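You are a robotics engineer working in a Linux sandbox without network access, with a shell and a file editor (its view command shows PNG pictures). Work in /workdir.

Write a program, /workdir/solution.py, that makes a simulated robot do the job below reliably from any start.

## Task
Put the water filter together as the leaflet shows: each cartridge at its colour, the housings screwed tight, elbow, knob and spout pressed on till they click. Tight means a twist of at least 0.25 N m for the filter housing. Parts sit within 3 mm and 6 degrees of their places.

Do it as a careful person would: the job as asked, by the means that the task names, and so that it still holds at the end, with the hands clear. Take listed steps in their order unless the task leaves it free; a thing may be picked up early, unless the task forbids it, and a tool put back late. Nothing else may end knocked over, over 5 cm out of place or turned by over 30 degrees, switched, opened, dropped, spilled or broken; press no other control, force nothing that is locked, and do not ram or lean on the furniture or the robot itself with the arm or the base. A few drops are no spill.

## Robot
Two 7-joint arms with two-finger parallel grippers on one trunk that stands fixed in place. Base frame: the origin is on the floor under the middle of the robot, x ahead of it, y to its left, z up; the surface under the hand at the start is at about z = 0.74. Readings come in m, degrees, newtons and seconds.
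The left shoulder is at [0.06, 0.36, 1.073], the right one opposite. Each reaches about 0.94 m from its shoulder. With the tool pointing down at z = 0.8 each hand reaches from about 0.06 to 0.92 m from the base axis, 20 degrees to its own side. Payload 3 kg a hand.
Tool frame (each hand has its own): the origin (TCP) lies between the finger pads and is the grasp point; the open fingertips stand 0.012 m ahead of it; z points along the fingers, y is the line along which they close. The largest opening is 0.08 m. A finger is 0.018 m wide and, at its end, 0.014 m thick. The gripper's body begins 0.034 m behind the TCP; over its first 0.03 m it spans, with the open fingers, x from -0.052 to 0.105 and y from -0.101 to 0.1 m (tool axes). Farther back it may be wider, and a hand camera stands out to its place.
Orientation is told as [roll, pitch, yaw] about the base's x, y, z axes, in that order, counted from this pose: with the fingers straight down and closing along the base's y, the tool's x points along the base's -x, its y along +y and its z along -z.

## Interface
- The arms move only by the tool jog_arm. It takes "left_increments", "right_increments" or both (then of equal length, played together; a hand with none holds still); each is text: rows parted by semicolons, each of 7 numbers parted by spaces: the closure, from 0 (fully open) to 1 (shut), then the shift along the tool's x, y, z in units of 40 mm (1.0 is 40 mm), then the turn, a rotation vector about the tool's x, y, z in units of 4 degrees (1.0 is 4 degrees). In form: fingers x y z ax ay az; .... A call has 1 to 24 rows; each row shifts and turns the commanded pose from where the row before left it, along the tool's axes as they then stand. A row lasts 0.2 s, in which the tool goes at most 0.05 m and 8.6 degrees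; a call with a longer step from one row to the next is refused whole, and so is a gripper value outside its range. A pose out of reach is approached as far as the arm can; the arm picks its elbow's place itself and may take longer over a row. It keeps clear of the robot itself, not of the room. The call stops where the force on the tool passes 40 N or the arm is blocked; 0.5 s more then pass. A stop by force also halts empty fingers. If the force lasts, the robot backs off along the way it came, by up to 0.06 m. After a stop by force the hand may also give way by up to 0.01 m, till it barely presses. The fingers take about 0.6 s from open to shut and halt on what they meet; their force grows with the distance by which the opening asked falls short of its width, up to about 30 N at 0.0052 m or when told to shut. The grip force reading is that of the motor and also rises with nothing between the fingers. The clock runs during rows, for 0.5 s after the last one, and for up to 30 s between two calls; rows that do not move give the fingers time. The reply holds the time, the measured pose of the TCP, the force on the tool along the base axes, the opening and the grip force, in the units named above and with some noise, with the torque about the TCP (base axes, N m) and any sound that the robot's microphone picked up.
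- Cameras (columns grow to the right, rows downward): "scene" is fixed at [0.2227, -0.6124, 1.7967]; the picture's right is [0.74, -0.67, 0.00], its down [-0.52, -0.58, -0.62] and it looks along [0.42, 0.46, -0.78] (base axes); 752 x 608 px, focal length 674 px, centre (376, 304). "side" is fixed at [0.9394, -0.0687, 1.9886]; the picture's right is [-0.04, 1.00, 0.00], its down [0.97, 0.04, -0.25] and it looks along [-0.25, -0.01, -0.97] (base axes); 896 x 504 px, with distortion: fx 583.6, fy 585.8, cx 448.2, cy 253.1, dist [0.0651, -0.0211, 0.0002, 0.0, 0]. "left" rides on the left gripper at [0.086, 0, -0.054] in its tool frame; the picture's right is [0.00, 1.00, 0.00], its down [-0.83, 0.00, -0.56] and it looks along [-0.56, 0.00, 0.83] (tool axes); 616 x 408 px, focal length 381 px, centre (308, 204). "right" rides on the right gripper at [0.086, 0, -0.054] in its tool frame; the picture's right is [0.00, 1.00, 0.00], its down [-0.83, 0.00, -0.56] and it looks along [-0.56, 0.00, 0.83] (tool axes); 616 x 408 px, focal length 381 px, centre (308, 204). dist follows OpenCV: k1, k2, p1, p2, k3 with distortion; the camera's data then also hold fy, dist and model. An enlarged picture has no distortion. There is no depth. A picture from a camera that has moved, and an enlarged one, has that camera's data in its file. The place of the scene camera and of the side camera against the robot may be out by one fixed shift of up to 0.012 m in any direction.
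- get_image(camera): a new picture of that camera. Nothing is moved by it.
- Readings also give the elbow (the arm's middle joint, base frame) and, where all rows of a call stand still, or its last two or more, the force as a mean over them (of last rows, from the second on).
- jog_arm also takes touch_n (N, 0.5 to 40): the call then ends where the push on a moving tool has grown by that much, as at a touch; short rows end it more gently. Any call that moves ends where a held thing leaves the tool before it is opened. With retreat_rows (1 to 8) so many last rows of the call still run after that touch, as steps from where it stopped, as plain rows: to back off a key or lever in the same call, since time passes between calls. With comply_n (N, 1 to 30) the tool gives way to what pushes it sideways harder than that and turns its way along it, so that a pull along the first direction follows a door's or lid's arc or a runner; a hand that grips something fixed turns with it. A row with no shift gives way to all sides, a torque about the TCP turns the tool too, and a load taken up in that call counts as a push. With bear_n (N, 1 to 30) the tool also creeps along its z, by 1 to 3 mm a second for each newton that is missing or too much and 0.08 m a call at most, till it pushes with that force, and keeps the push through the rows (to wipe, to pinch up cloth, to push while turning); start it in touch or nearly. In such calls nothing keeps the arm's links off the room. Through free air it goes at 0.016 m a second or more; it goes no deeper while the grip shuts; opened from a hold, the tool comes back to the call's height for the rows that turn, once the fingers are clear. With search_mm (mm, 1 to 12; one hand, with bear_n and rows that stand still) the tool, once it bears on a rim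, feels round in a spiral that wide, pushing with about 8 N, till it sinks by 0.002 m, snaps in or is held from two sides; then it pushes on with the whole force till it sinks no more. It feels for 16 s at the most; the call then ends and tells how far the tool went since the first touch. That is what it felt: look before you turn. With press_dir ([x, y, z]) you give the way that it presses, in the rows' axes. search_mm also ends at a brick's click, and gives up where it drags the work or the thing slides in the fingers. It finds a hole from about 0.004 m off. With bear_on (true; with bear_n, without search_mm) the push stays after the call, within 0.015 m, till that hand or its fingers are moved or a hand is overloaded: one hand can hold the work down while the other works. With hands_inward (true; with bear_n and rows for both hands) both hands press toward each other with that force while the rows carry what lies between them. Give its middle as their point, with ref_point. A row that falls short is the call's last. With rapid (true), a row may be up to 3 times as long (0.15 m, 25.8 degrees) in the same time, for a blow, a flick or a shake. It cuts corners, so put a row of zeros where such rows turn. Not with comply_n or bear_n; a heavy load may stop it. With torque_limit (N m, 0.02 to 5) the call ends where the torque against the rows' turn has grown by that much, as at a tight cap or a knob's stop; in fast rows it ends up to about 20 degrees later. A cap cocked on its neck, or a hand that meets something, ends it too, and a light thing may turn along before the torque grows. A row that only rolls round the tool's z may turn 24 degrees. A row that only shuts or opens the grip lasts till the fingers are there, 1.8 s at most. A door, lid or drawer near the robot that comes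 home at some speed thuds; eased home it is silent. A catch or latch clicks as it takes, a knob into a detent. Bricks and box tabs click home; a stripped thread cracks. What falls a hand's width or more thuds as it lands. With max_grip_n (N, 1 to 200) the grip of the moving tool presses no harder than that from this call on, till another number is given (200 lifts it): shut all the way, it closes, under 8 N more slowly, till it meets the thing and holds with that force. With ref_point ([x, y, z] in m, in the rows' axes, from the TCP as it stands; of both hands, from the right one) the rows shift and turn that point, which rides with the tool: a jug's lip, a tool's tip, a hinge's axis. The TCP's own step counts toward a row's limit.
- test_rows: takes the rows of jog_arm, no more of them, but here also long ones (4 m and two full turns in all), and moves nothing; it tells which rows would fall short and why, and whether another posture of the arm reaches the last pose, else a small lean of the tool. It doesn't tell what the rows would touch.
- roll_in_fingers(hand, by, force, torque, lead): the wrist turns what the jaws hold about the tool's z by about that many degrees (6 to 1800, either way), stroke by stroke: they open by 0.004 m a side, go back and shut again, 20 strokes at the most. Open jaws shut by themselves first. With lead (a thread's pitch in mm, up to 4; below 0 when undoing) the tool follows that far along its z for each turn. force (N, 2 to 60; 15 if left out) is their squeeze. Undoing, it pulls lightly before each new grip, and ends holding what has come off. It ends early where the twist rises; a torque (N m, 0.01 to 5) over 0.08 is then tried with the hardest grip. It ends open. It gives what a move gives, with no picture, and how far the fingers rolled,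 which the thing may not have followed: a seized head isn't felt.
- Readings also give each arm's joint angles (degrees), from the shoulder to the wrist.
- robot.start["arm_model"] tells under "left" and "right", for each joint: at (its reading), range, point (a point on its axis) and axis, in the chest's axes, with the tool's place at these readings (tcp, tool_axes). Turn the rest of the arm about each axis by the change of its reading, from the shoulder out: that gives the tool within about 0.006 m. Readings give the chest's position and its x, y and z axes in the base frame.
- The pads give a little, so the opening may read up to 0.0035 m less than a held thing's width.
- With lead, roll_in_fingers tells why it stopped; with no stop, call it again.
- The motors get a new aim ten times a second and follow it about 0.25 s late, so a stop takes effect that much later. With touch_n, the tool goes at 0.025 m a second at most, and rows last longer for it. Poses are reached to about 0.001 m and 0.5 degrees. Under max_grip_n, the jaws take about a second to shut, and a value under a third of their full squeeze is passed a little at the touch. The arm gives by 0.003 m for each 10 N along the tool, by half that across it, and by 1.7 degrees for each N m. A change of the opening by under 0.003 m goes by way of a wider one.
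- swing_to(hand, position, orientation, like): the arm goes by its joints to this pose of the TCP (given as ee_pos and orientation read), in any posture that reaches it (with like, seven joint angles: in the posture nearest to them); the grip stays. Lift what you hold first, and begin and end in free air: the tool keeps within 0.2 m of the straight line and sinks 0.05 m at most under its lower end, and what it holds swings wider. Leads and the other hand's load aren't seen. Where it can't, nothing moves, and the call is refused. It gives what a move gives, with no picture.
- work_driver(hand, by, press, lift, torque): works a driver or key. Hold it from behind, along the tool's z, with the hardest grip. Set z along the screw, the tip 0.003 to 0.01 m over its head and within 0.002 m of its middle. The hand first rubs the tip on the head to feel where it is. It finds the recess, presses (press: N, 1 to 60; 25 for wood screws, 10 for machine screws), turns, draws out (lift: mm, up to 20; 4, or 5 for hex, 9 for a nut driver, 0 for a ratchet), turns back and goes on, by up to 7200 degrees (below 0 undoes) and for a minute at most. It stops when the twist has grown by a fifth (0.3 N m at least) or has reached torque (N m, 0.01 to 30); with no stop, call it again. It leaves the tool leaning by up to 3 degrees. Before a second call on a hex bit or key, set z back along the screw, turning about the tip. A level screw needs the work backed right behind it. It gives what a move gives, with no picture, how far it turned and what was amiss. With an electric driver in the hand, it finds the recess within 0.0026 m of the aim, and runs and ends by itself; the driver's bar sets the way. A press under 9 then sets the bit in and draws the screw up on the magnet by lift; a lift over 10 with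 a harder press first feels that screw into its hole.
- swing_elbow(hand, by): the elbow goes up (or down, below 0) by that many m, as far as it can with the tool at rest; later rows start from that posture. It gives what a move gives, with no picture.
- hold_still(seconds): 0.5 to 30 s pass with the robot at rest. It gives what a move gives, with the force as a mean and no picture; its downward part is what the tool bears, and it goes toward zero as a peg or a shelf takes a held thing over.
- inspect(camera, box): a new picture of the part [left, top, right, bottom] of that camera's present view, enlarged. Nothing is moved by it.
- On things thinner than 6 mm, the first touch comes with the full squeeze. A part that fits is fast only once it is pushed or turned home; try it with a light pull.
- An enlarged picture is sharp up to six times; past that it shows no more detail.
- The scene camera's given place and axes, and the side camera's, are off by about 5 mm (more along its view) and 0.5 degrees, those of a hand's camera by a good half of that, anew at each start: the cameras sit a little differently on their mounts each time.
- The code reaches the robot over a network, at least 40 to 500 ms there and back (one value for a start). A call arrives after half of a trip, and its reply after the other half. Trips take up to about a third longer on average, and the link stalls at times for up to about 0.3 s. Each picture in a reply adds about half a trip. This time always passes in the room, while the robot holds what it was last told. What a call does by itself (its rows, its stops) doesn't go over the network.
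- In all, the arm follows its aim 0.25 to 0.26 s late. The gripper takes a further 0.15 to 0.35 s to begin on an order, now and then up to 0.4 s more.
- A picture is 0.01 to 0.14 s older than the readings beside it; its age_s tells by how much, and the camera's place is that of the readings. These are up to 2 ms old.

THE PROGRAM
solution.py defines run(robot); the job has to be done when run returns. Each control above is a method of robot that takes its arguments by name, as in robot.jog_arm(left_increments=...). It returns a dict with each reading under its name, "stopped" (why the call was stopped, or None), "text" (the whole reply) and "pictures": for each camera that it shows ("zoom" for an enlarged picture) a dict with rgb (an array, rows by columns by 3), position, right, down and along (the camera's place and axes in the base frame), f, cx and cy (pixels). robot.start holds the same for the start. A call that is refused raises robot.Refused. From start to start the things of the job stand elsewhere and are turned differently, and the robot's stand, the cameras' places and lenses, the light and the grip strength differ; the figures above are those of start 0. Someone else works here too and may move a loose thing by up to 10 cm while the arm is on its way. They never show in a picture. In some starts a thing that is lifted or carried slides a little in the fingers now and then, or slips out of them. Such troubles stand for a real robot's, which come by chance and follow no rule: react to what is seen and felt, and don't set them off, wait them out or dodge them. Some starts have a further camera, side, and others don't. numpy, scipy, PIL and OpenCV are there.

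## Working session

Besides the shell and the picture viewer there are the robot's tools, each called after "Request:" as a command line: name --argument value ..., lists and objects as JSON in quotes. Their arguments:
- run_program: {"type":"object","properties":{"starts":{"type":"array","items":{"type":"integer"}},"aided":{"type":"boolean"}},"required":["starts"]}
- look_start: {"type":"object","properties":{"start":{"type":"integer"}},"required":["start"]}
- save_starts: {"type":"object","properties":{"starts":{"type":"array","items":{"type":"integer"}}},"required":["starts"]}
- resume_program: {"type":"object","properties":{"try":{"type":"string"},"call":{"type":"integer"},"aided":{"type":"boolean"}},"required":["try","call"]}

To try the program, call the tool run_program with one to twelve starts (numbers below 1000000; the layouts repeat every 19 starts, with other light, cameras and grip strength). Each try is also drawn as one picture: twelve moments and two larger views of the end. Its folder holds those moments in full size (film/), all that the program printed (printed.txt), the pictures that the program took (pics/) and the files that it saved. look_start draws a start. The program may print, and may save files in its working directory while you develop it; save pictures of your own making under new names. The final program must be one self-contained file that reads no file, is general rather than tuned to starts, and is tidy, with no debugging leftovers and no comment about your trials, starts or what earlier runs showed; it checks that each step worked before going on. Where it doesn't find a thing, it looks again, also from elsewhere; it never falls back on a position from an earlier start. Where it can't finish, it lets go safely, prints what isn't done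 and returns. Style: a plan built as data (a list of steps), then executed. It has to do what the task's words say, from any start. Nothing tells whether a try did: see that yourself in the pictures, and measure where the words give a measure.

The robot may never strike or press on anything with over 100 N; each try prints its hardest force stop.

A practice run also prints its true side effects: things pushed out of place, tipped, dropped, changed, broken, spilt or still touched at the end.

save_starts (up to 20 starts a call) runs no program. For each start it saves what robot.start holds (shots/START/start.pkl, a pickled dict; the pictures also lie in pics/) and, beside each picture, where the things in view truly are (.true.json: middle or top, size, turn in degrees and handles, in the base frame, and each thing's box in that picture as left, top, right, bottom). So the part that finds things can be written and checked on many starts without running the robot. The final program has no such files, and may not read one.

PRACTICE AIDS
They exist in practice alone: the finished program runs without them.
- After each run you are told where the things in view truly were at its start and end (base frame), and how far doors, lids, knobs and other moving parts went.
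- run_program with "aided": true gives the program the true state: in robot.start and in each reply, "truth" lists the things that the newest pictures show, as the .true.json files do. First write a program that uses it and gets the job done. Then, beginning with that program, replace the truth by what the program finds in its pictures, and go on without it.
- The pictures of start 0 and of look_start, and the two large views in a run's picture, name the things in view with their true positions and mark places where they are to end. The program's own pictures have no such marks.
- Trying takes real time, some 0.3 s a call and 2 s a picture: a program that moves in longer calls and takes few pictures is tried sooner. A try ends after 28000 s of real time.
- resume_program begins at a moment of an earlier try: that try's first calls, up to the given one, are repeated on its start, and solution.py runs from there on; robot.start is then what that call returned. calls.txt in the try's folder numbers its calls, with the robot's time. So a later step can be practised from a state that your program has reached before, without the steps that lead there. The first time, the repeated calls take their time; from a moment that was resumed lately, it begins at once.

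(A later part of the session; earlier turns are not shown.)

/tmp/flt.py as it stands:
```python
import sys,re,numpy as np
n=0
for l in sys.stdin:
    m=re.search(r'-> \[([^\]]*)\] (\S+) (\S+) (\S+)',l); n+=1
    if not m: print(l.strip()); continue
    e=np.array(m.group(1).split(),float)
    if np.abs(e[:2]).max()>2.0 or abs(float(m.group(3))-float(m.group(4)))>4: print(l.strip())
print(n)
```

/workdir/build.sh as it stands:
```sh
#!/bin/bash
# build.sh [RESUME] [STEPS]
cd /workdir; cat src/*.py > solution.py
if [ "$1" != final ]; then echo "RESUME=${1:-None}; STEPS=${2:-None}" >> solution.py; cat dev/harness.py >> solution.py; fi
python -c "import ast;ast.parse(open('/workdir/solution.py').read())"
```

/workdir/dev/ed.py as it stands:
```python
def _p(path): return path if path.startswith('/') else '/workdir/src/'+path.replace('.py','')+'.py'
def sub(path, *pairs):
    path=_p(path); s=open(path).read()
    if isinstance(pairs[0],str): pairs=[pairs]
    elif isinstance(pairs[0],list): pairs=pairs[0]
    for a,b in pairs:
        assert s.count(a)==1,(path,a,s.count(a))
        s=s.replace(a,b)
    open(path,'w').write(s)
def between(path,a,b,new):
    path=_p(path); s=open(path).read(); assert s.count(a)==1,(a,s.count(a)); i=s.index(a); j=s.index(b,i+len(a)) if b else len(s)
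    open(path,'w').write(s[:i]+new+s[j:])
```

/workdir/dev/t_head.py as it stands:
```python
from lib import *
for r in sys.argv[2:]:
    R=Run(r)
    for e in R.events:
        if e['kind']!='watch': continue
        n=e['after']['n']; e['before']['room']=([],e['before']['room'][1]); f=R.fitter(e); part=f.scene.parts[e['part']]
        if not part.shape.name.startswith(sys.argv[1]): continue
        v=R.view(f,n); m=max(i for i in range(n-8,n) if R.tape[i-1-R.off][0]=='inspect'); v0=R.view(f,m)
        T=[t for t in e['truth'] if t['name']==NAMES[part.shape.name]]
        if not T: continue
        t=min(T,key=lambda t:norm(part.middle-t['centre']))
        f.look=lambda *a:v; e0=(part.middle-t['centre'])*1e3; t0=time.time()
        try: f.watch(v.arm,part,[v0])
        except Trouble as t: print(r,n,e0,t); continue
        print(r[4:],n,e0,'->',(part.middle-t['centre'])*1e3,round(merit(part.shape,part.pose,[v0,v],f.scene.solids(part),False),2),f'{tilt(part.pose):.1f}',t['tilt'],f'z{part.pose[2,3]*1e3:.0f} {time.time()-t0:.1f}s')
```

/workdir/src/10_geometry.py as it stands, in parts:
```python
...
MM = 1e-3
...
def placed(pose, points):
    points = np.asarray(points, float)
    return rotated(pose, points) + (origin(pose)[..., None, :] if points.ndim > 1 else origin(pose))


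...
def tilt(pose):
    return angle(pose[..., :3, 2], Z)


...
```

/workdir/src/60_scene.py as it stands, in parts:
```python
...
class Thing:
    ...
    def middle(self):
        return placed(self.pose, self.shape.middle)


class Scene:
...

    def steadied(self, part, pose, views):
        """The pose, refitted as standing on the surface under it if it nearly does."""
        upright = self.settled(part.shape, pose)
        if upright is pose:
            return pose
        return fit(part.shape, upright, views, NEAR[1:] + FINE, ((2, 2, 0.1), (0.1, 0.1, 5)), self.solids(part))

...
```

```bash
cd /workdir && cat src/40_vision.py
```

```text
# ------------------------------------------------------------------------------------------ vision

def ramp(value, low, high):
    return np.clip((value - low) / (high - low), 0, 1)


def likeness(colour, tone):
    """How well tones (log colour over the table's grey) match a colour, from 0 to 1."""
    red, green, blue = np.moveaxis(tone, -1, 0)
    neutral = ramp(np.abs(red - blue), 0.45, 0.2)
    return {"red": lambda: ramp(red - green, 0.45, 0.75),
            "blue": lambda: ramp(blue - red, 0.25, 0.6),
            "wood": lambda: ramp(red - blue, 0.3, 0.55),
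            "brass": lambda: ramp(green - blue, 0.65, 1.0),
            "black": lambda: neutral * ramp(green, -0.3, -0.65),
            "white": lambda: neutral * ramp(green, -0.25, 0.15),
            "shiny": lambda: ramp(green, -0.8, -0.4) * (0.5 + 0.5 * neutral)}[colour]()


def camera_pose(picture):
    axes = Rotation.from_matrix(np.array([picture[key] for key in ("right", "down", "along")]).T)
    return frame(picture["position"], axes.as_matrix())


class View:
    """One picture from a hand's camera, with the fingers that stand in it.

    Colours are judged against the table's grey, which an enlarged picture takes from the last whole one.
    """

    def __init__(self, picture, arm, enlarged=False):
        self.arm, self.mount = arm, camera_pose(picture)
        self.tool, self.opening = self.mount @ inverse(arm.mount), arm.opening
        self.focus, self.centre = picture["f"], np.array([picture["cx"], picture["cy"]]) - 0.5
        self.rgb = cv2.GaussianBlur(np.asarray(picture["rgb"], np.float32), (0, 0), 0.7)
        self.size = np.array(self.rgb.shape[1::-1])
        if not enlarged:
            pixels = self.rgb[::6, ::6].reshape(-1, 3) + 10
            arm.grey = np.median(pixels[np.argsort(np.ptp(pixels, axis=1) / pixels.sum(1))[:len(pixels) // 2]], 0)
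        self.grey = arm.grey
        self.free = np.ones(self.rgb.shape[:2], np.uint8)
        cloud = finger_balls(arm.opening)
        cloud = np.vstack([cloud, cloud[cloud[:, 2] < -0.02] + [0, 0, -0.01, 0.003]])
        centres, local = self.project(placed(self.tool, cloud[:, :3]))
        for centre, radius in zip(centres, (cloud[:, 3] + 1.5 * MM) * self.focus * norm(local) / local[:, 2] ** 2):
            cv2.circle(self.free, tuple(np.int32(centre).tolist()), int(radius), 0, -1)

    @property
    def camera(self):
        return self.mount @ self.arm.lens

    def project(self, points):
        local = placed(inverse(self.camera), points)
        return local[..., :2] / np.maximum(local[..., 2:], 0.01) * self.focus + self.centre, local

    def shows(self, points, *screens):
        pixels, local = self.project(points)
        shown = (local[:, 2] > 0.03) & (pixels > 4).all(1) & (pixels < self.size - 5).all(1)
        between_fingers = np.abs(dot(points[shown] - origin(self.tool), self.tool[:3, 1])) < self.opening / 2 + 2 * MM
        shown[shown] = between_fingers | (self.free[tuple(np.int32(pixels[shown]).T[::-1])] > 0)
        for solids in screens:
            if shown.any():
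                shown[shown] = ~solids.hide(points[shown], origin(self.camera))
        return shown

    def without(self, clouds):
        """The mask of the pixels that show neither the fingers nor the clouds of points."""
        mask = self.free.copy()
        for pixels, local in map(self.project, clouds):
            if (local[:, 2] > 0.03).all():
                cv2.fillConvexPoly(mask, cv2.convexHull(np.int32(np.round(pixels))), 0)
        return mask

    def sample(self, pixels):
        maps = np.float32(pixels).reshape(len(pixels), -1, 2)
        return cv2.remap(self.rgb, maps, None, cv2.INTER_LINEAR, borderMode=cv2.BORDER_REPLICATE).reshape(
            pixels.shape[:-1] + (3,))

    def tone(self, rgb):
        return np.log((rgb + 10) / self.grey)

    def edges_near(self, pixels, normals, reach):
        """For each pixel, the offset along its normal to the likeliest edge, and that edge's clarity."""
        stride = max(1.0, np.median(reach) / 5)
        steps = stride * np.arange(-int(2 * reach.max() / stride) - 3, int(2 * reach.max() / stride) + 4)
        sideways = normals[:, ::-1] * [1.5, -1.5] * stride
        line = pixels[:, None] + steps[:, None] * normals[:, None]
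        left, middle, right = (self.sample(line + k * sideways[:, None]) for k in (-1, 0, 1))
        profile = (left + middle + right) / 3
        slope = norm(profile[:, 2:] - profile[:, :-2])
        strength = np.maximum(slope - 0.67 * norm(left - right)[:, 1:-1], 0) / (profile[:, 1:-1].mean(-1) + 40)
        clarity = strength ** 2 / (strength ** 2 + 0.06 ** 2)
        peaks = (slope[:, 1:-1] >= slope[:, :-2]) & (slope[:, 1:-1] > slope[:, 2:])
        merit = peaks * (clarity * strength ** 0.25)[:, 1:-1] * np.exp(-0.5 * (steps[2:-2] / reach[:, None]) ** 2)
        rows, best = np.arange(len(pixels)), merit.argmax(1) + 1
        before, at, after = (slope[rows, best + k] for k in (-1, 0, 1))
        fraction = np.clip(0.5 * (before - after) / np.minimum(before - 2 * at + after, -1e-6), -1, 1)
        return steps[best + 1] + stride * fraction, clarity[rows, best] * (merit.max(1) > 0)

    def match(self, shape, pose, reach, screens):
        """Pairs the shape's visible outline with the picture's edges."""
        points, tangents = shape.outline(pose, origin(self.camera))
        shown = self.shows(points, shape.opaque.at(pose), screens)
        if shown.sum() < 4:
            return None
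        pixels, local = self.project(points[shown])
        along = (self.project(points[shown] + 1e-4 * tangents[shown])[0] - pixels) / 1e-4
        normals, grain = unit(along)[:, ::-1] * [1, -1], local[:, 2] / self.focus
        offsets, clarity = self.edges_near(pixels, normals, np.maximum(reach / grain, 0.8))
        pull = np.column_stack([normals, -dot(normals, local[:, :2]) / local[:, 2]])
        return Match(shown, points[shown], local, pull, offsets * grain, clarity, grain, norm(along) * grain)


@dataclass
class Match:
    shown: np.ndarray
    points: np.ndarray
    local: np.ndarray
    pull: np.ndarray
    offsets: np.ndarray
    clarity: np.ndarray
    grain: np.ndarray
    lengths: np.ndarray

    @property
    def agreement(self):
        return self.clarity * np.exp(-0.5 * (self.offsets / np.hypot(0.5 * MM, 0.7 * self.grain)) ** 2)


def fit(shape, pose, views, reaches, slack, screens, axes=np.eye(4), calibrate=()):
    """Moves the shape till its outline lies on the edges of the views.

    The reaches (mm) say how far edges are sought in each round.  The slack (mm, degrees; one value or
    one for each of the axes) says how far the pose may be out.  Arms in calibrate get their lens fitted too.
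    """
    stiffness = block_diag(*[axes[:3, :3] / (np.ones(3) * value) ** 2 @ axes[:3, :3].T
                             for value in (np.multiply(slack[0], MM), np.radians(slack[1]))],
                           *[np.eye(3) / (4 * MM) ** 2, np.eye(3) / np.radians(0.6) ** 2] * len(calibrate))
    start = pose
    for reach in np.array(reaches) * MM:
        pivot, rows, offsets, weights, spreads = placed(pose, shape.middle), [], [], [], []
        for view in views:
            match = view.match(shape, pose, reach, screens)
            if match:
                pull = rotated(view.camera, match.pull)
                lens = -np.hstack([match.pull, np.cross(match.local, match.pull)])
                rows.append(np.hstack([pull, np.cross(match.points - pivot, pull)]
                                      + [lens * (arm is view.arm) for arm in calibrate]))
                offsets.append(match.offsets)
                weights.append(match.clarity)
                spreads.append(np.hypot(0.35 * reach, 0.4 * match.grain))
        if not rows:
            break
        rows, offsets, weights, spreads = map(np.concatenate, (rows, offsets, weights, spreads))
        drift = np.concatenate([pivot - placed(start, shape.middle), turn_vector(pose @ inverse(start))]
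                               + [np.r_[origin(arm.lens), turn_vector(arm.lens)] for arm in calibrate])
        step = np.zeros(len(drift))
        for width in 3, 2, 1.5, 1.5:
            trust = 0.2 * weights / spreads ** 2 / (1 + ((offsets - rows @ step) / (width * spreads)) ** 2) ** 2
            step = np.linalg.solve((rows.T * trust) @ rows + stiffness, rows.T @ (trust * offsets) - stiffness @ drift)
        pose = moved(about(pivot, spin(step[3:6])) @ pose, step[:3])
        for arm, change in zip(calibrate, step[6:].reshape(-1, 6)):
            arm.lens = arm.lens @ frame(change[:3]) @ spin(change[3:])
    return pose


def support(shape, pose, views, screens, whole=True):
    """The share of the shape's outline that the views bear out; if whole, what is hidden counts against it."""
    found, sought, exposed = np.zeros((3, len(shape.edges)))
    for view in views:
        exposed += view.shows(shape.outline(pose, origin(view.camera))[0], shape.opaque.at(pose))
        match = view.match(shape, pose, 0.8 * MM, screens)
        if match:
            found[match.shown] += match.agreement
            sought[match.shown] += 1
    if not whole:
        return found.sum() / (sought.sum() + 3)
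    covered = np.minimum(sought, 2).sum() / (np.minimum(exposed, 2).sum() + 1)
    return found.sum() / (sought.sum() + 0.1 * len(shape.edges)) * min(1.2 * covered, 1)


def colouring(shape, pose, views, screens):
    """How far the shape's visible spots have their colours; each colour counts alike."""
    points, colours = placed(pose, shape.spots), np.array(shape.colours)
    shown = np.array([view.shows(points, screens) for view in views])
    tones = np.array([view.tone(view.sample(view.project(points)[0])) for view in views])
    return np.mean([likeness(colour, tones[shown & (colours == colour)]).sum()
                    / (0.5 + (shown & (colours == colour)).sum()) for colour in set(shape.colours)])


def merit(shape, pose, views, screens, whole=True):
    return support(shape, pose, views, screens, whole) * np.sqrt(colouring(shape, pose, views, screens))


def evidence(shape, pose, views, screens):
    """To choose between nearby poses: the length of outline that is borne out, less a part of what is not."""
    matches = filter(None, (view.match(shape, pose, 0.8 * MM, screens) for view in views))
    length = sum((match.agreement - 0.25) @ np.minimum(match.lengths, 1) for match in matches)
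    return max(length, 2) * (0.2 + colouring(shape, pose, views, screens)) ** 2


WIDE, NEAR, FINE = (7, 5, 3, 2, 1.5, 1, 1), (3, 2, 1.4, 1, 0.7, 0.5), (1.2, 0.8, 0.5, 0.4)


def ranked(shape, guesses, views, screens, slack=(8, 12), reaches=WIDE):
    """The guesses, fitted, as (merit, pose), the best first."""
    found = []
    for guess in guesses:
        useful = [view for view in views if view.shows(placed(guess, shape.edges[::4, :3])).any()]
        if useful:
            pose = fit(shape, guess, useful, reaches, slack, screens)
            found.append((merit(shape, pose, useful, screens), pose))
    return sorted(found, key=lambda pair: -pair[0])


def likeliest(shape, guesses, views, screens, flat=()):
    """The best of nearby guesses, fitted, and its merit by what can be seen of it.

    The flat ones are kept flat on the table.  They, and upright ones, are likelier than those aslant.
    """
    poses = [fit(shape, guess, views, WIDE[1:] + FINE, (2.5, 3), screens) for guess in guesses]
    odds = [np.interp(tilt(pose), [3, 7], [1, 0.75]) for pose in poses] + [0.9] * len(flat)
    poses += [fit(shape, guess, views, WIDE[1:] + FINE, ((5, 5, 0.3), (0.2, 0.2, 4)), screens) for guess in flat]
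    pose = poses[np.argmax(np.multiply(odds, [evidence(shape, pose, views, screens) for pose in poses]))]
    return merit(shape, pose, views, screens, whole=False), pose


class Chart:
    """The views laid over each other on level planes, to scan the table for a shape.

    The space that is covered stays blank, and so do the known things (clouds of points).
    """

    CELL, LAYER, MARGIN = 4 * MM, 6 * MM, 52
    CORNER, CELLS = np.array([0.28, -0.76]), np.array([184, 390])

    def __init__(self, views, covered=Solids(), known=()):
        self.views, self.covered, self.layers = [(view, view.without(known)) for view in views], covered, {}
        self.cells = np.pad(self.CORNER + grid(*map(np.arange, self.CELLS)) * self.CELL, [(0, 0), (0, 1)])

    def layer(self, level, colour=None):
        """At one height: the likeness to a colour, or else the edges as vectors of doubled angle."""
        if (level, colour) not in self.layers:
            plane = frame([*(self.CORNER - self.CELL / 4), TABLE + level * self.LAYER])
            total, weights = 0, 0.15
            for view, mask in self.views:
                local = (inverse(view.camera) @ plane)[:3, [1, 0, 3]] * [self.CELL / 2, self.CELL / 2, 1]
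                warp = np.vstack([local[:2] * view.focus + view.centre[:, None] * local[2], local[2]])
                rgb, free = (cv2.warpPerspective(image, warp, tuple(2 * self.CELLS[::-1]), flags=cv2.WARP_INVERSE_MAP | 1)
                             for image in (view.rgb, mask))
                eye = np.float32(origin(view.camera) - origin(plane))
                xs, ys = (np.arange(n, dtype=np.float32) * np.float32(self.CELL) for n in self.CELLS)
                steepness = eye[2] ** 2 / (eye[2] ** 2 + (xs[:, None] - eye[0]) ** 2 + (ys - eye[1]) ** 2)
                weight = cv2.erode(free, np.ones((5, 5)))[::2, ::2] * steepness ** 2
                if colour:
                    value = likeness(colour, view.tone(self.halved(rgb)))[None]
                else:
                    dx, dy = (cv2.Sobel(rgb, -1, *order, scale=0.25) for order in ((0, 1), (1, 0)))
                    xx, yy, xy, light = (cv2.transform(image, np.ones((1, 3))) for image in (dx * dx, dy * dy, dx * dy, rgb))
                    scale = xx + yy + (0.1 * (light / 3 + 40)) ** 2
                    value = np.array([self.halved(cv2.GaussianBlur(part / scale, (0, 0), 0.9)) for part in (xx - yy, 2 * xy)])
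                total, weights = total + weight * value, weights + weight
            total = total * (self.covered.distance(self.cells + plane[2, 3] * Z).reshape(self.CELLS) > 0)
            self.layers[level, colour] = np.pad(np.float32(total / weights), [(0, 0)] + [(self.MARGIN,) * 2] * 2)
        return self.layers[level, colour]

    @staticmethod
    def halved(image):
        return cv2.resize(image, None, fx=0.5, fy=0.5, interpolation=cv2.INTER_AREA)

    def under(self, point, colour=None):
        i, j = np.int32(np.round(point[:2] / self.CELL)) + self.MARGIN
        return self.layer(round((point[2] - TABLE) / self.LAYER), colour)[:, i:i + self.CELLS[0], j:j + self.CELLS[1]]

    def rating(self, shape, rest):
        """For every cell, how well the shape matches when it rests there.  Edges of all directions count alike."""
        zenith = 50 * Z
        points, tangents = shape.outline(rest, zenith)
        chosen = np.flatnonzero((np.abs(tangents[:, 2]) < 0.55) & ~shape.opaque.at(rest).hide(points, zenith))
        chosen = chosen[np.unique(np.linspace(0, len(chosen) - 1, 60).astype(int))]
        edges = np.zeros(self.CELLS, np.float32)
        ways = unit(tangents[chosen, :2])
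        weights = 1 / ((ways @ ways.T) ** 12).sum(1)
        for point, (x, y), weight in zip(points[chosen], ways, weights / weights.sum()):
            for part, factor in zip(self.under(point), (y * y - x * x, -2 * x * y)):
                cv2.scaleAdd(part, factor * weight, edges, edges)
        colours = [self.under(point, colour)[0] for point, colour in zip(placed(rest, shape.spots), shape.colours)]
        return edges * (0.15 + np.mean(colours, 0))

    def candidates(self, shape, taken, count):
        """For each way of resting, the likeliest poses that keep out of the solids that are taken."""
        cells = self.cells
        for rests in shape.rests:
            found, marks = [], []
            vacant = taken.distance(cells + placed(rests[0], shape.middle) + 3 * MM * Z, 0.01).reshape(self.CELLS) > 0
            for rest in rests:
                rating = self.rating(shape, rest) * vacant
                peaks = np.flatnonzero((rating == cv2.dilate(rating, np.ones((7, 7)))) & (rating > 0))
                found += [(rating.flat[k], moved(rest, cells[k])) for k in peaks[np.argsort(-rating.flat[peaks])[:count]]]
            for _, pose in sorted(found, key=lambda pair: -pair[0]):
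                mark = placed(pose, shape.spots)
                if len(marks) < count and all(norm(mark - other).max() > 0.015 for other in marks) \
                        and taken.distance(mark).min() > -6 * MM:
                    marks.append(mark)
                    yield pose
```

```bash
cd /workdir/dev && export OMP_NUM_THREADS=1; python - <<'EOF'
from ed import *
sub('85_fitter','''        guesses = [*guesses, *(pose for pose in part.pose @ np.array(shape.twins) if abs(tilt(pose) - tilt(part.pose)) < 20)]
''','''        guesses = [*guesses, *scene.look_alikes(part)]
''')
sub('60_scene','''    def steadied(self''','''    @staticmethod
    def look_alikes(part):
        """The part's own pose, and those of its twins that rest in the same way."""
        return [pose for pose in part.pose @ np.array(part.shape.twins)
                if abs(tilt(pose) - tilt(part.pose)) < 20 and abs(placed(pose, part.shape.middle)[2] - part.middle[2]) < 2 * MM]

    def steadied(self''')
EOF
(timeout 550 python -u t_head.py 'spout' 022_start13 022_start3 > /tmp/a.txt 2>&1 &) ; timeout 550 python -u t_head.py 'spout' 022_start15 022_start14 > /tmp/b.txt 2>&1; cat /tmp/a.txt /tmp/b.txt | sed -E 's/ +/ /g'; cd ..; ./build.sh None None
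```

```text
start13 794 [-0.7 2.3 2.9] -> [-42.9 -22.3 3.2] 0.62 94.4 94 z764 2.3s
start13 822 [-0.4 -5. 0.6] -> [-0.2 0.8 -3.9] 0.58 0.0 0 z775 3.4s
start13 828 [ 0.2 0.7 -0.9] -> [-0.2 0.1 -3.9] 0.59 0.1 0 z775 3.5s
start13 844 [-0.1 -0.5 -3.1] -> [-0.1 -0.8 -1.9] 0.56 0.0 0 z775 3.4s
start3 622 [-3.3 0.1 3.3] -> [-3.3 0.7 2.7] 0.75 95.6 96 z765 2.3s
start3 650 [-0.9 -1.4 3. ] -> [-1.4 0.3 -3.3] 0.52 0.0 0 z775 3.4s
start3 656 [-1.1 1.1 -0.3] -> [-0.9 -0.4 -3.3] 0.6 0.1 0 z775 3.6s
start3 672 [-0.7 -0.7 -2.4] -> [-0.5 -0.6 -1.3] 0.56 0.0 0 z775 3.4s
start15 765 [ 8.1 -6.5 -4. ] -> [ 4.3 2.8 -0.2] 0.5 94.2 89 z756 3.6s
start15 772 [ 4.3 2.8 -0.2] -> [2.5 2.6 1.6] 0.65 90.5 89 z755 3.7s
start15 797 [ 1.6 2.4 -3.7] -> [ 2.2 3.7 -3.1] 0.63 88.7 90 z752 3.6s
start15 823 [ 0.1 3.4 11.2] -> [-0.1 -1.8 7. ] 0.36 3.9 0 z785 1.9s
start15 829 [-0.2 4. -0.7] -> [-0.4 -0.7 -3.7] 0.61 0.0 0 z775 3.0s
start15 844 [ 0.3 0. -3. ] -> [ 0. -0.2 -1.7] 0.57 0.0 0 z775 2.7s
start14 786 [-3.5 -0.4 1.4] -> [-3.8 -0.9 0.9] 0.65 94.3 95 z763 2.0s
start14 854 [0.1 0.4 1.2] -> [ 0.3 1.3 -4.1] 0.6 0.0 0 z774 3.3s
start14 860 [ 0.3 1.8 -1.1] -> [ 0.4 0.2 -4.1] 0.68 0.0 0 z774 3.9s
start14 875 [ 0.7 0.7 -3.4] -> [ 0.1 -0.2 -2.1] 0.63 0.0 0 z774 3.5s
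```

```bash
cd /workdir/dev && export OMP_NUM_THREADS=1; python - <<'EOF'
from ed import *
between('60_scene','''    @staticmethod
    def look_alikes''','''    def steadied(self''','')
sub('85_fitter','''        guesses = [*guesses, *scene.look_alikes(part)]
''','''        guesses = [*guesses, part.pose, *(pose for pose in part.pose @ np.array(shape.twins) if tilt(pose) < 20)]
''')
EOF
(timeout 550 python -u t_head.py '' 022_start13 022_start3 > /tmp/a.txt 2>&1 &) ; timeout 550 python -u t_head.py '' 022_start8 022_start0 > /tmp/b.txt 2>&1; sleep 30; cat /tmp/a.txt /tmp/b.txt | sed -E 's/ +/ /g' | python /tmp/flt.py; cd ..; ./build.sh None None
```

```text
start13 794 [-0.7 2.3 2.9] -> [-1.1 2.3 2.5] 0.61 94.7 94 z764 2.0s
start3 241 [ 0.3 -0.1 1.7] -> [ 0.1 -0.9 1.7] 0.68 0.1 180 z741 0.4s
start3 248 [ 0.1 -0.9 1.7] -> [-1. -0.3 1.6] 0.75 0.1 180 z741 0.8s
start3 275 [ 0.7 -0.3 1.9] -> [-0.1 -0.4 1.6] 0.72 0.0 180 z775 0.9s
start8 205 [ 0.1 -0.3 2.2] -> [-0.3 -0.3 1.2] 0.74 0.0 180 z775 0.8s
121
```

Request:
run_program --starts '[19,27,20,24,26,28]' --aided true

```text
start 19: the program ran to its end; ended at 1147 s after 731 calls; force stops 0; side effects: none; picture: runs/023_start19/film.png
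truly, at the start (base frame, m): sealing ring middle [0.639, 0.212, 0.76], turned 89.0 degrees; sediment cartridge middle [0.831, 0.276, 0.795], turned -16.0 degrees; sealing ring middle [0.734, 0.21, 0.76], turned 89.0 degrees; carbon cartridge middle [0.798, 0.459, 0.787], turned -128.0 degrees; sealing ring middle [0.829, 0.208, 0.76], turned 89.0 degrees; mineral cartridge middle [0.781, 0.348, 0.795], turned -107.0 degrees; thimble strainer middle [0.619, -0.033, 0.754], turned 169.0 degrees; filter housing middle [0.565, -0.472, 0.767], turned 121.0 degrees; filter housing middle [0.759, -0.362, 0.802], turned 155.0 degrees; filter housing middle [0.895, -0.412, 0.802], turned -31.0 degrees; inlet elbow middle [0.654, -0.296, 0.77], turned -51.0 degrees; tap knob middle [0.819, -0.231, 0.76], turned -153.0 degrees; swivel spout middle [0.927, -0.315, 0.753], turned 164.0 degrees; housing board middle [0.767, -0.327, 0.754], turned -90.0 degrees; cartridge board middle [0.735, 0.265, 0.75], turned -91.0 degrees; water filter base middle [0.767, -0.022, 0.768], turned -90.0 degrees
truly, at the end (base frame, m): sealing ring middle [0.796, -0.107, 0.776], turned 60.0 degrees; sediment cartridge middle [0.795, 0.063, 0.821], turned -46.0 degrees; sealing ring middle [0.795, -0.022, 0.776], turned -122.0 degrees; carbon cartridge middle [0.795, -0.022, 0.821], turned 12.0 degrees; sealing ring middle [0.795, 0.064, 0.776], turned 50.0 degrees; mineral cartridge middle [0.795, -0.107, 0.821], turned -46.0 degrees; thimble strainer middle [0.728, 0.078, 0.788], turned 69.0 degrees; filter housing middle [0.796, -0.107, 0.833], turned 56.0 degrees; filter housing middle [0.795, 0.063, 0.833], turned 48.0 degrees; filter housing middle [0.795, -0.022, 0.833], turned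 -18.0 degrees; inlet elbow middle [0.727, 0.086, 0.796], turned -90.0 degrees; tap knob middle [0.727, -0.022, 0.79], turned 116.0 degrees; swivel spout middle [0.728, -0.146, 0.847], turned -90.0 degrees
spout clicke..nto its post: the spout lies otherwise than planned
The water filter is put together.

start 27: the program ran to its end; ended at 1458 s after 898 calls; force stops 0; side effects: none; picture: runs/023_start27/film.png
truly, at the start (base frame, m): sealing ring middle [0.573, 0.385, 0.76], turned 90.0 degrees; sediment cartridge middle [0.8, 0.256, 0.757], turned -173.0 degrees; sealing ring middle [0.668, 0.385, 0.76], turned 90.0 degrees; carbon cartridge middle [0.386, 0.319, 0.787], turned -169.0 degrees; sealing ring middle [0.763, 0.386, 0.76], turned 90.0 degrees; mineral cartridge middle [0.638, 0.463, 0.795], turned -179.0 degrees; thimble strainer middle [0.68, -0.17, 0.762], turned -35.0 degrees; filter housing middle [0.442, -0.14, 0.794], turned -4.0 degrees; filter housing middle [0.667, -0.237, 0.802], turned 90.0 degrees; filter housing middle [0.756, -0.28, 0.802], turned 14.0 degrees; inlet elbow middle [0.635, -0.034, 0.755], turned 148.0 degrees; tap knob middle [0.719, -0.047, 0.758], turned -113.0 degrees; swivel spout middle [0.775, -0.126, 0.821], turned -90.0 degrees; housing board middle [0.667, -0.177, 0.754], turned -90.0 degrees; water filter base middle [0.667, 0.128, 0.768], turned -90.0 degrees; cartridge board middle [0.667, 0.44, 0.75], turned -90.0 degrees
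truly, at the end (base frame, m): sealing ring middle [0.695, 0.043, 0.776], turned 43.0 degrees; sediment cartridge middle [0.696, 0.213, 0.821], turned -95.0 degrees; sealing ring middle [0.695, 0.214, 0.776], turned 20.0 degrees; carbon cartridge middle [0.696, 0.128, 0.821], turned -179.0 degrees; sealing ring middle [0.695, 0.129, 0.776], turned 71.0 degrees; mineral cartridge middle [0.696, 0.043, 0.821], turned -39.0 degrees; thimble strainer middle [0.628, 0.228, 0.788], turned -105.0 degrees; filter housing middle [0.696, 0.213, 0.833], turned 179.0 degrees; filter housing middle [0.696, 0.128, 0.833], turned -70.0 degrees; filter housing middle [0.696, 0.043, 0.833], turned 26.0 degrees; inlet elbow middle [0.628, 0.236, 0.797], turned -91.0 degrees; tap knob middle [0.628, 0.128, 0.79], turned 61.0 degrees; swivel spout middle [0.627, 0.004, 0.847], turned -90.0 degrees; lemon curd jar middle [0.442, -0.622, 0.775], turned -90.0 degrees
elbow clicke..to the inlet: the elbow lies otherwise than planned
knob clicked..nto its stem: the knob does not go onto its seat
The water filter is put together.

start 20: the program ran to its end; ended at 1132 s after 752 calls; force stops 0; side effects: none; picture: runs/023_start20/film.png
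truly, at the start (base frame, m): sealing ring middle [0.522, 0.224, 0.76], turned 102.0 degrees; sediment cartridge middle [0.687, 0.15, 0.776], turned -177.0 degrees; sealing ring middle [0.615, 0.244, 0.76], turned 102.0 degrees; carbon cartridge middle [0.505, 0.304, 0.795], turned -32.0 degrees; sealing ring middle [0.708, 0.264, 0.76], turned 102.0 degrees; mineral cartridge middle [0.547, 0.162, 0.795], turned -64.0 degrees; thimble strainer middle [0.614, -0.179, 0.754], turned -121.0 degrees; filter housing middle [0.435, -0.409, 0.767], turned 86.0 degrees; filter housing middle [0.646, -0.5, 0.794], turned -98.0 degrees; filter housing middle [0.774, -0.522, 0.767], turned 10.0 degrees; inlet elbow middle [0.576, -0.369, 0.77], turned 103.0 degrees; tap knob middle [0.656, -0.376, 0.76], turned 147.0 degrees; swivel spout middle [0.779, -0.307, 0.753], turned -132.0 degrees; cartridge board middle [0.603, 0.298, 0.75], turned -78.0 degrees; water filter base middle [0.667, -0.022, 0.768], turned -90.0 degrees; housing board middle [0.667, -0.327, 0.754], turned -90.0 degrees
truly, at the end (base frame, m): sealing ring middle [0.691, -0.108, 0.776], turned -110.0 degrees; sediment cartridge middle [0.693, 0.061, 0.821], turned -124.0 degrees; sealing ring middle [0.694, 0.061, 0.776], turned -39.0 degrees; carbon cartridge middle [0.693, -0.024, 0.821], turned -53.0 degrees; sealing ring middle [0.692, -0.023, 0.776], turned 72.0 degrees; mineral cartridge middle [0.69, -0.108, 0.821], turned -75.0 degrees; thimble strainer middle [0.626, 0.078, 0.788], turned -151.0 degrees; filter housing middle [0.691, -0.108, 0.833], turned 76.0 degrees; filter housing middle [0.694, 0.062, 0.833], turned -110.0 degrees; filter housing middle [0.693, -0.023, 0.833],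 turned -54.0 degrees; inlet elbow middle [0.627, 0.086, 0.796], turned -91.0 degrees; tap knob middle [0.625, -0.022, 0.79], turned 36.0 degrees; swivel spout middle [0.623, -0.146, 0.847], turned -91.0 degrees
strainer in ..in the inlet: the strainer sits awkwardly in the fingers
spout clicke..nto its post: the spout lies otherwise than planned
The water filter is put together.

start 24: the program ran to its end; ended at 1126 s after 706 calls; force stops 0; side effects: none; picture: runs/023_start24/film.png
truly, at the start (base frame, m): sealing ring middle [0.576, 0.391, 0.76], turned 90.0 degrees; sediment cartridge middle [0.741, 0.477, 0.795], turned 19.0 degrees; sealing ring middle [0.671, 0.39, 0.76], turned 90.0 degrees; carbon cartridge middle [0.401, 0.331, 0.787], turned -152.0 degrees; sealing ring middle [0.766, 0.39, 0.76], turned 90.0 degrees; mineral cartridge middle [0.578, 0.472, 0.795], turned -164.0 degrees; thimble strainer middle [0.441, 0.105, 0.754], turned -72.0 degrees; filter housing middle [0.552, -0.285, 0.802], turned -98.0 degrees; filter housing middle [0.635, -0.241, 0.802], turned 91.0 degrees; filter housing middle [0.769, -0.242, 0.802], turned -7.0 degrees; inlet elbow middle [0.603, -0.15, 0.77], turned -139.0 degrees; tap knob middle [0.662, -0.049, 0.757], turned 170.0 degrees; swivel spout middle [0.853, -0.124, 0.751], turned -68.0 degrees; housing board middle [0.633, -0.181, 0.754], turned -89.0 degrees; cartridge board middle [0.672, 0.445, 0.75], turned -90.0 degrees; water filter base middle [0.667, 0.128, 0.768], turned -90.0 degrees
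truly, at the end (base frame, m): sealing ring middle [0.694, 0.043, 0.776], turned 178.0 degrees; sediment cartridge middle [0.693, 0.213, 0.821], turned -11.0 degrees; sealing ring middle [0.695, 0.212, 0.776], turned 90.0 degrees; carbon cartridge middle [0.694, 0.127, 0.821], turned -172.0 degrees; sealing ring middle [0.694, 0.129, 0.776], turned 88.0 degrees; mineral cartridge middle [0.695, 0.043, 0.821], turned 156.0 degrees; thimble strainer middle [0.625, 0.226, 0.788], turned 68.0 degrees; filter housing middle [0.694, 0.042, 0.833], turned -85.0 degrees; filter housing middle [0.693, 0.212, 0.833], turned -31.0 degrees; filter housing middle [0.694, 0.127, 0.833], turned 14.0 degrees; inlet elbow middle [0.625, 0.235, 0.796], turned -91.0 degrees; tap knob middle [0.626, 0.127, 0.79], turned 73.0 degrees; swivel spout middle [0.626, 0.003, 0.847], turned -89.0 degrees; lemon curd jar middle [0.442, -0.622, 0.775], turned -90.0 degrees
housing scre..ck cartridge: things have been moved
spout clicke..nto its post: the spout lies otherwise than planned
The water filter is put together.

start 26: the program ran to its end; ended at 1102 s after 684 calls; force stops 0; side effects: none; picture: runs/023_start26/film.png
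truly, at the start (base frame, m): sealing ring middle [0.56, 0.276, 0.76], turned 86.0 degrees; sediment cartridge middle [0.731, 0.358, 0.795], turned -21.0 degrees; sealing ring middle [0.655, 0.269, 0.76], turned 86.0 degrees; carbon cartridge middle [0.669, 0.506, 0.758], turned 167.0 degrees; sealing ring middle [0.75, 0.263, 0.76], turned 86.0 degrees; mineral cartridge middle [0.634, 0.351, 0.795], turned 172.0 degrees; thimble strainer middle [0.774, 0.051, 0.754], turned -62.0 degrees; filter housing middle [0.548, -0.332, 0.802], turned 63.0 degrees; filter housing middle [0.649, -0.32, 0.802], turned -169.0 degrees; filter housing middle [0.864, -0.438, 0.767], turned -124.0 degrees; inlet elbow middle [0.679, -0.132, 0.753], turned 1.0 degrees; tap knob middle [0.737, -0.26, 0.76], turned -175.0 degrees; swivel spout middle [0.834, -0.24, 0.753], turned -91.0 degrees; cartridge board middle [0.659, 0.324, 0.75], turned -94.0 degrees; housing board middle [0.664, -0.276, 0.754], turned -93.0 degrees; water filter base middle [0.667, 0.028, 0.768], turned -90.0 degrees
truly, at the end (base frame, m): sealing ring middle [0.695, -0.056, 0.776], turned -144.0 degrees; sediment cartridge middle [0.694, 0.114, 0.821], turned 80.0 degrees; sealing ring middle [0.695, 0.029, 0.776], turned 75.0 degrees; carbon cartridge middle [0.695, 0.029, 0.821], turned 86.0 degrees; sealing ring middle [0.695, 0.114, 0.776], turned 166.0 degrees; mineral cartridge middle [0.695, -0.057, 0.821], turned 42.0 degrees; thimble strainer middle [0.774, 0.051, 0.754], turned -62.0 degrees; filter housing middle [0.695, 0.029, 0.833], turned -145.0 degrees; filter housing middle [0.695, 0.114, 0.833], turned 63.0 degrees; filter housing middle [0.257, -0.155, 0.767], turned -44.0 degrees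; inlet elbow middle [0.418, -0.04, 0.753], turned 45.0 degrees; tap knob middle [0.737, -0.26, 0.76], turned -175.0 degrees; swivel spout middle [0.834, -0.24, 0.753], turned -91.0 degrees; water filter base middle [0.667, 0.029, 0.768], turned -90.0 degrees; housing board middle [0.664, -0.276, 0.754], turned -93.0 degrees
white cartri..t its colour: the white cartridge slipped out
black cartri..t its colour: the black cartridge slipped out
housing scre..ue cartridge: the housing slipped out
housing scre..ue cartridge: the housing slipped out
housing scre..ue cartridge: the fingers closed to 0.000 m on the housing
housing scre..ue cartridge: the fingers closed to 0.000 m on the housing
housing scre..ue cartridge: the fingers closed to 0.000 m on the housing
housing scre..ue cartridge: the fingers closed to 0.000 m on the housing
housing scre..ue cartridge: the fingers closed to 0.000 m on the housing
housing scre..ue cartridge: the fingers closed to 0.000 m on the housing
CRASH RuntimeError: harness limit

start 28: the program ran to its end; ended at 1113 s after 740 calls; force stops 0; side effects: none; picture: runs/023_start28/film.png
truly, at the start (base frame, m): sealing ring middle [0.563, 0.393, 0.76], turned 95.0 degrees; sediment cartridge middle [0.713, 0.472, 0.795], turned 22.0 degrees; sealing ring middle [0.658, 0.4, 0.76], turned 95.0 degrees; carbon cartridge middle [0.52, 0.499, 0.795], turned 71.0 degrees; sealing ring middle [0.753, 0.408, 0.76], turned 95.0 degrees; mineral cartridge middle [0.605, 0.531, 0.795], turned -100.0 degrees; thimble strainer middle [0.799, -0.06, 0.762], turned -48.0 degrees; filter housing middle [0.413, -0.215, 0.767], turned -95.0 degrees; filter housing middle [0.605, -0.129, 0.802], turned -143.0 degrees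; filter housing middle [0.653, -0.349, 0.768], turned 167.0 degrees; inlet elbow middle [0.622, -0.051, 0.77], turned 74.0 degrees; tap knob middle [0.682, -0.08, 0.76], turned -110.0 degrees; swivel spout middle [0.753, -0.125, 0.821], turned -94.0 degrees; housing board middle [0.642, -0.169, 0.754], turned -94.0 degrees; water filter base middle [0.667, 0.128, 0.768], turned -90.0 degrees; leaflet middle [0.944, 0.136, 0.873], turned -90.0 degrees
truly, at the end (base frame, m): sealing ring middle [0.695, 0.044, 0.776], turned 83.0 degrees; sediment cartridge middle [0.696, 0.213, 0.821], turned 92.0 degrees; sealing ring middle [0.697, 0.212, 0.776], turned 174.0 degrees; carbon cartridge middle [0.695, 0.129, 0.821], turned 31.0 degrees; sealing ring middle [0.695, 0.128, 0.776], turned 84.0 degrees; mineral cartridge middle [0.695, 0.043, 0.821], turned 120.0 degrees; thimble strainer middle [0.629, 0.23, 0.788], turned 41.0 degrees; filter housing middle [0.695, 0.043, 0.833], turned -64.0 degrees; filter housing middle [0.697, 0.213, 0.833], turned -121.0 degrees; filter housing middle [0.696, 0.128, 0.833], turned -161.0 degrees; inlet elbow middle [0.629, 0.237, 0.796], turned -90.0 degrees; tap knob middle [0.628, 0.129, 0.79], turned 34.0 degrees; swivel spout middle [0.627, 0.005, 0.847], turned -89.0 degrees; lemon curd jar middle [0.442, -0.622, 0.775], turned -90.0 degrees
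knob clicked..nto its stem: the knob sits awkwardly in the fingers
The water filter is put together.
```

```bash
cd /workdir; dev/sm 023_start26 8 | head -70; grep -h "# END" runs/023_*/log.txt
```

```text
458 STEP 8 housing screwed tight over the blue c at call 458 real 1218s cpu 126s
458 LEG elbow [678.3 -132.5 753.3] tilt 89 -> [440.7 -49.7 755.5] right p1 a90 t6 r92/135 c5.8 f0 swNone
465 watch elbow [686.5 -154.3 755.5] err [-0.5 -0.9 0.6] tilt 89.9/90
474 load elbow dtool [-0.1 0.6 -0.6] [0.1 1.7 0.8] sup 0.80 err [0.1 -1. 0.1] tilt 91.8/91
484 watch elbow [439.1 -50.1 755.9] err [0.5 -0.3 0.9] tilt 89.9/90
484 carried elbow None
484 LEG housing [863.7 -438.4 766.6] tilt 91 -> [420. -280. 740.5] right p1 a-90 t20 r146/-40 c7.4 f120 swNone
491 watch housing [819.7 -408.2 767.8] err [0.2 -0.4 0.9] tilt 89.9/90
501 load housing dtool [-0.4 -0.7 -0.3] [-0. -0. 0.8] sup 0.70 err [1.2 -0.8 -0.8] tilt 0.8/0
511 watch housing [425.3 -277. 740.5] err [-0.7 0.9 0.2] tilt 0.0/0
511 carried housing None
511 LEG housing [425.3 -277.1 794.2] tilt 0 -> home right p0 a20 t20 r-170/-160 c0.1 f130 swNone
517 watch housing [425.6 -278. 740.4] err [-0.3 0.1 0.2] tilt 0.1/0
524 w 0.0477 [heard: thud]
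525 w 0.0001 [stopped (right hand): the held thing left the tool
525 housing scre..ue c: the housing slipped out
535 LEG housing [374.2 -331.3 768.6] tilt 89 -> [420. -160. 740.5] right p1 a-75 t25 r40/-0 c6.3 f200 swNone
542 watch housing [413.5 -294.2 768.4] err [-0.7 -0. 0.6] tilt 89.9/90
549 w 0.0 [heard: thud,r6 the held thing left the tool; the co
549 housing scre..ue c: the housing slipped out
559 LEG housing [316.7 -85.5 768.6] tilt 90 -> home right p0 a30 t60 r50/150 c2.6 f150 swNone
565 watch housing [281.4 -127.1 768.5] err [59.7 68.4 1.6] tilt 89.9/91
570 housing scre..ue c: the fingers closed to 0.000 m on the housing
581 LEG housing [317.2 -86.5 768.3] tilt 90 -> home left p0 a30 t60 r49/-130 c3.6 f230 swNone
588 watch housing [282.8 -126.5 768.6] err [60.8 69.2 1.6] tilt 90.0/91
593 housing scre..ue c: the fingers closed to 0.000 m on the housing
605 LEG housing [317.2 -86.3 769.3] tilt 89 -> home right p0 a30 t59 r49/150 c4.1 f150 swNone
611 watch housing [281.6 -126.9 768.6] err [59.9 68.7 1.7] tilt 90.0/91
616 housing scre..ue c: the fingers closed to 0.000 m on the housing
627 LEG housing [317.3 -86. 768.6] tilt 89 -> home left p0 a30 t59 r49/-130 c4.6 f230 swNone
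634 watch housing [282.6 -126.5 768.5] err [60.9 69.1 1.5] tilt 89.9/91
639 housing scre..ue c: the fingers closed to 0.000 m on the housing
651 LEG housing [317.2 -86.2 769.4] tilt 89 -> home right p0 a30 t59 r49/150 c5.6 f150 swNone
657 watch housing [281.5 -126.9 768.7] err [59.9 68.5 1.7] tilt 89.9/91
662 housing scre..ue c: the fingers closed to 0.000 m on the housing
673 LEG housing [316.8 -86.5 768.8] tilt 90 -> [520. -60. 740.5] right p0 a-60 t30 r-131/80 c5.4 f260 swNone
679 watch housing [282.3 -126.3 768.6] err [60.2 69.5 1.7] tilt 90.0/91
684 housing scre..ue c: the fingers closed to 0.000 m on the housing
684 CRASH RuntimeError: harness limit
684 
684 END real 1715s cpu 187s pics 169
# END real 2025s cpu 189s pics 166
# END real 1902s cpu 182s pics 179
# END real 1912s cpu 166s pics 157
# END real 1715s cpu 187s pics 169
# END real 2498s cpu 192s pics 187
# END real 1918s cpu 162s pics 164
```

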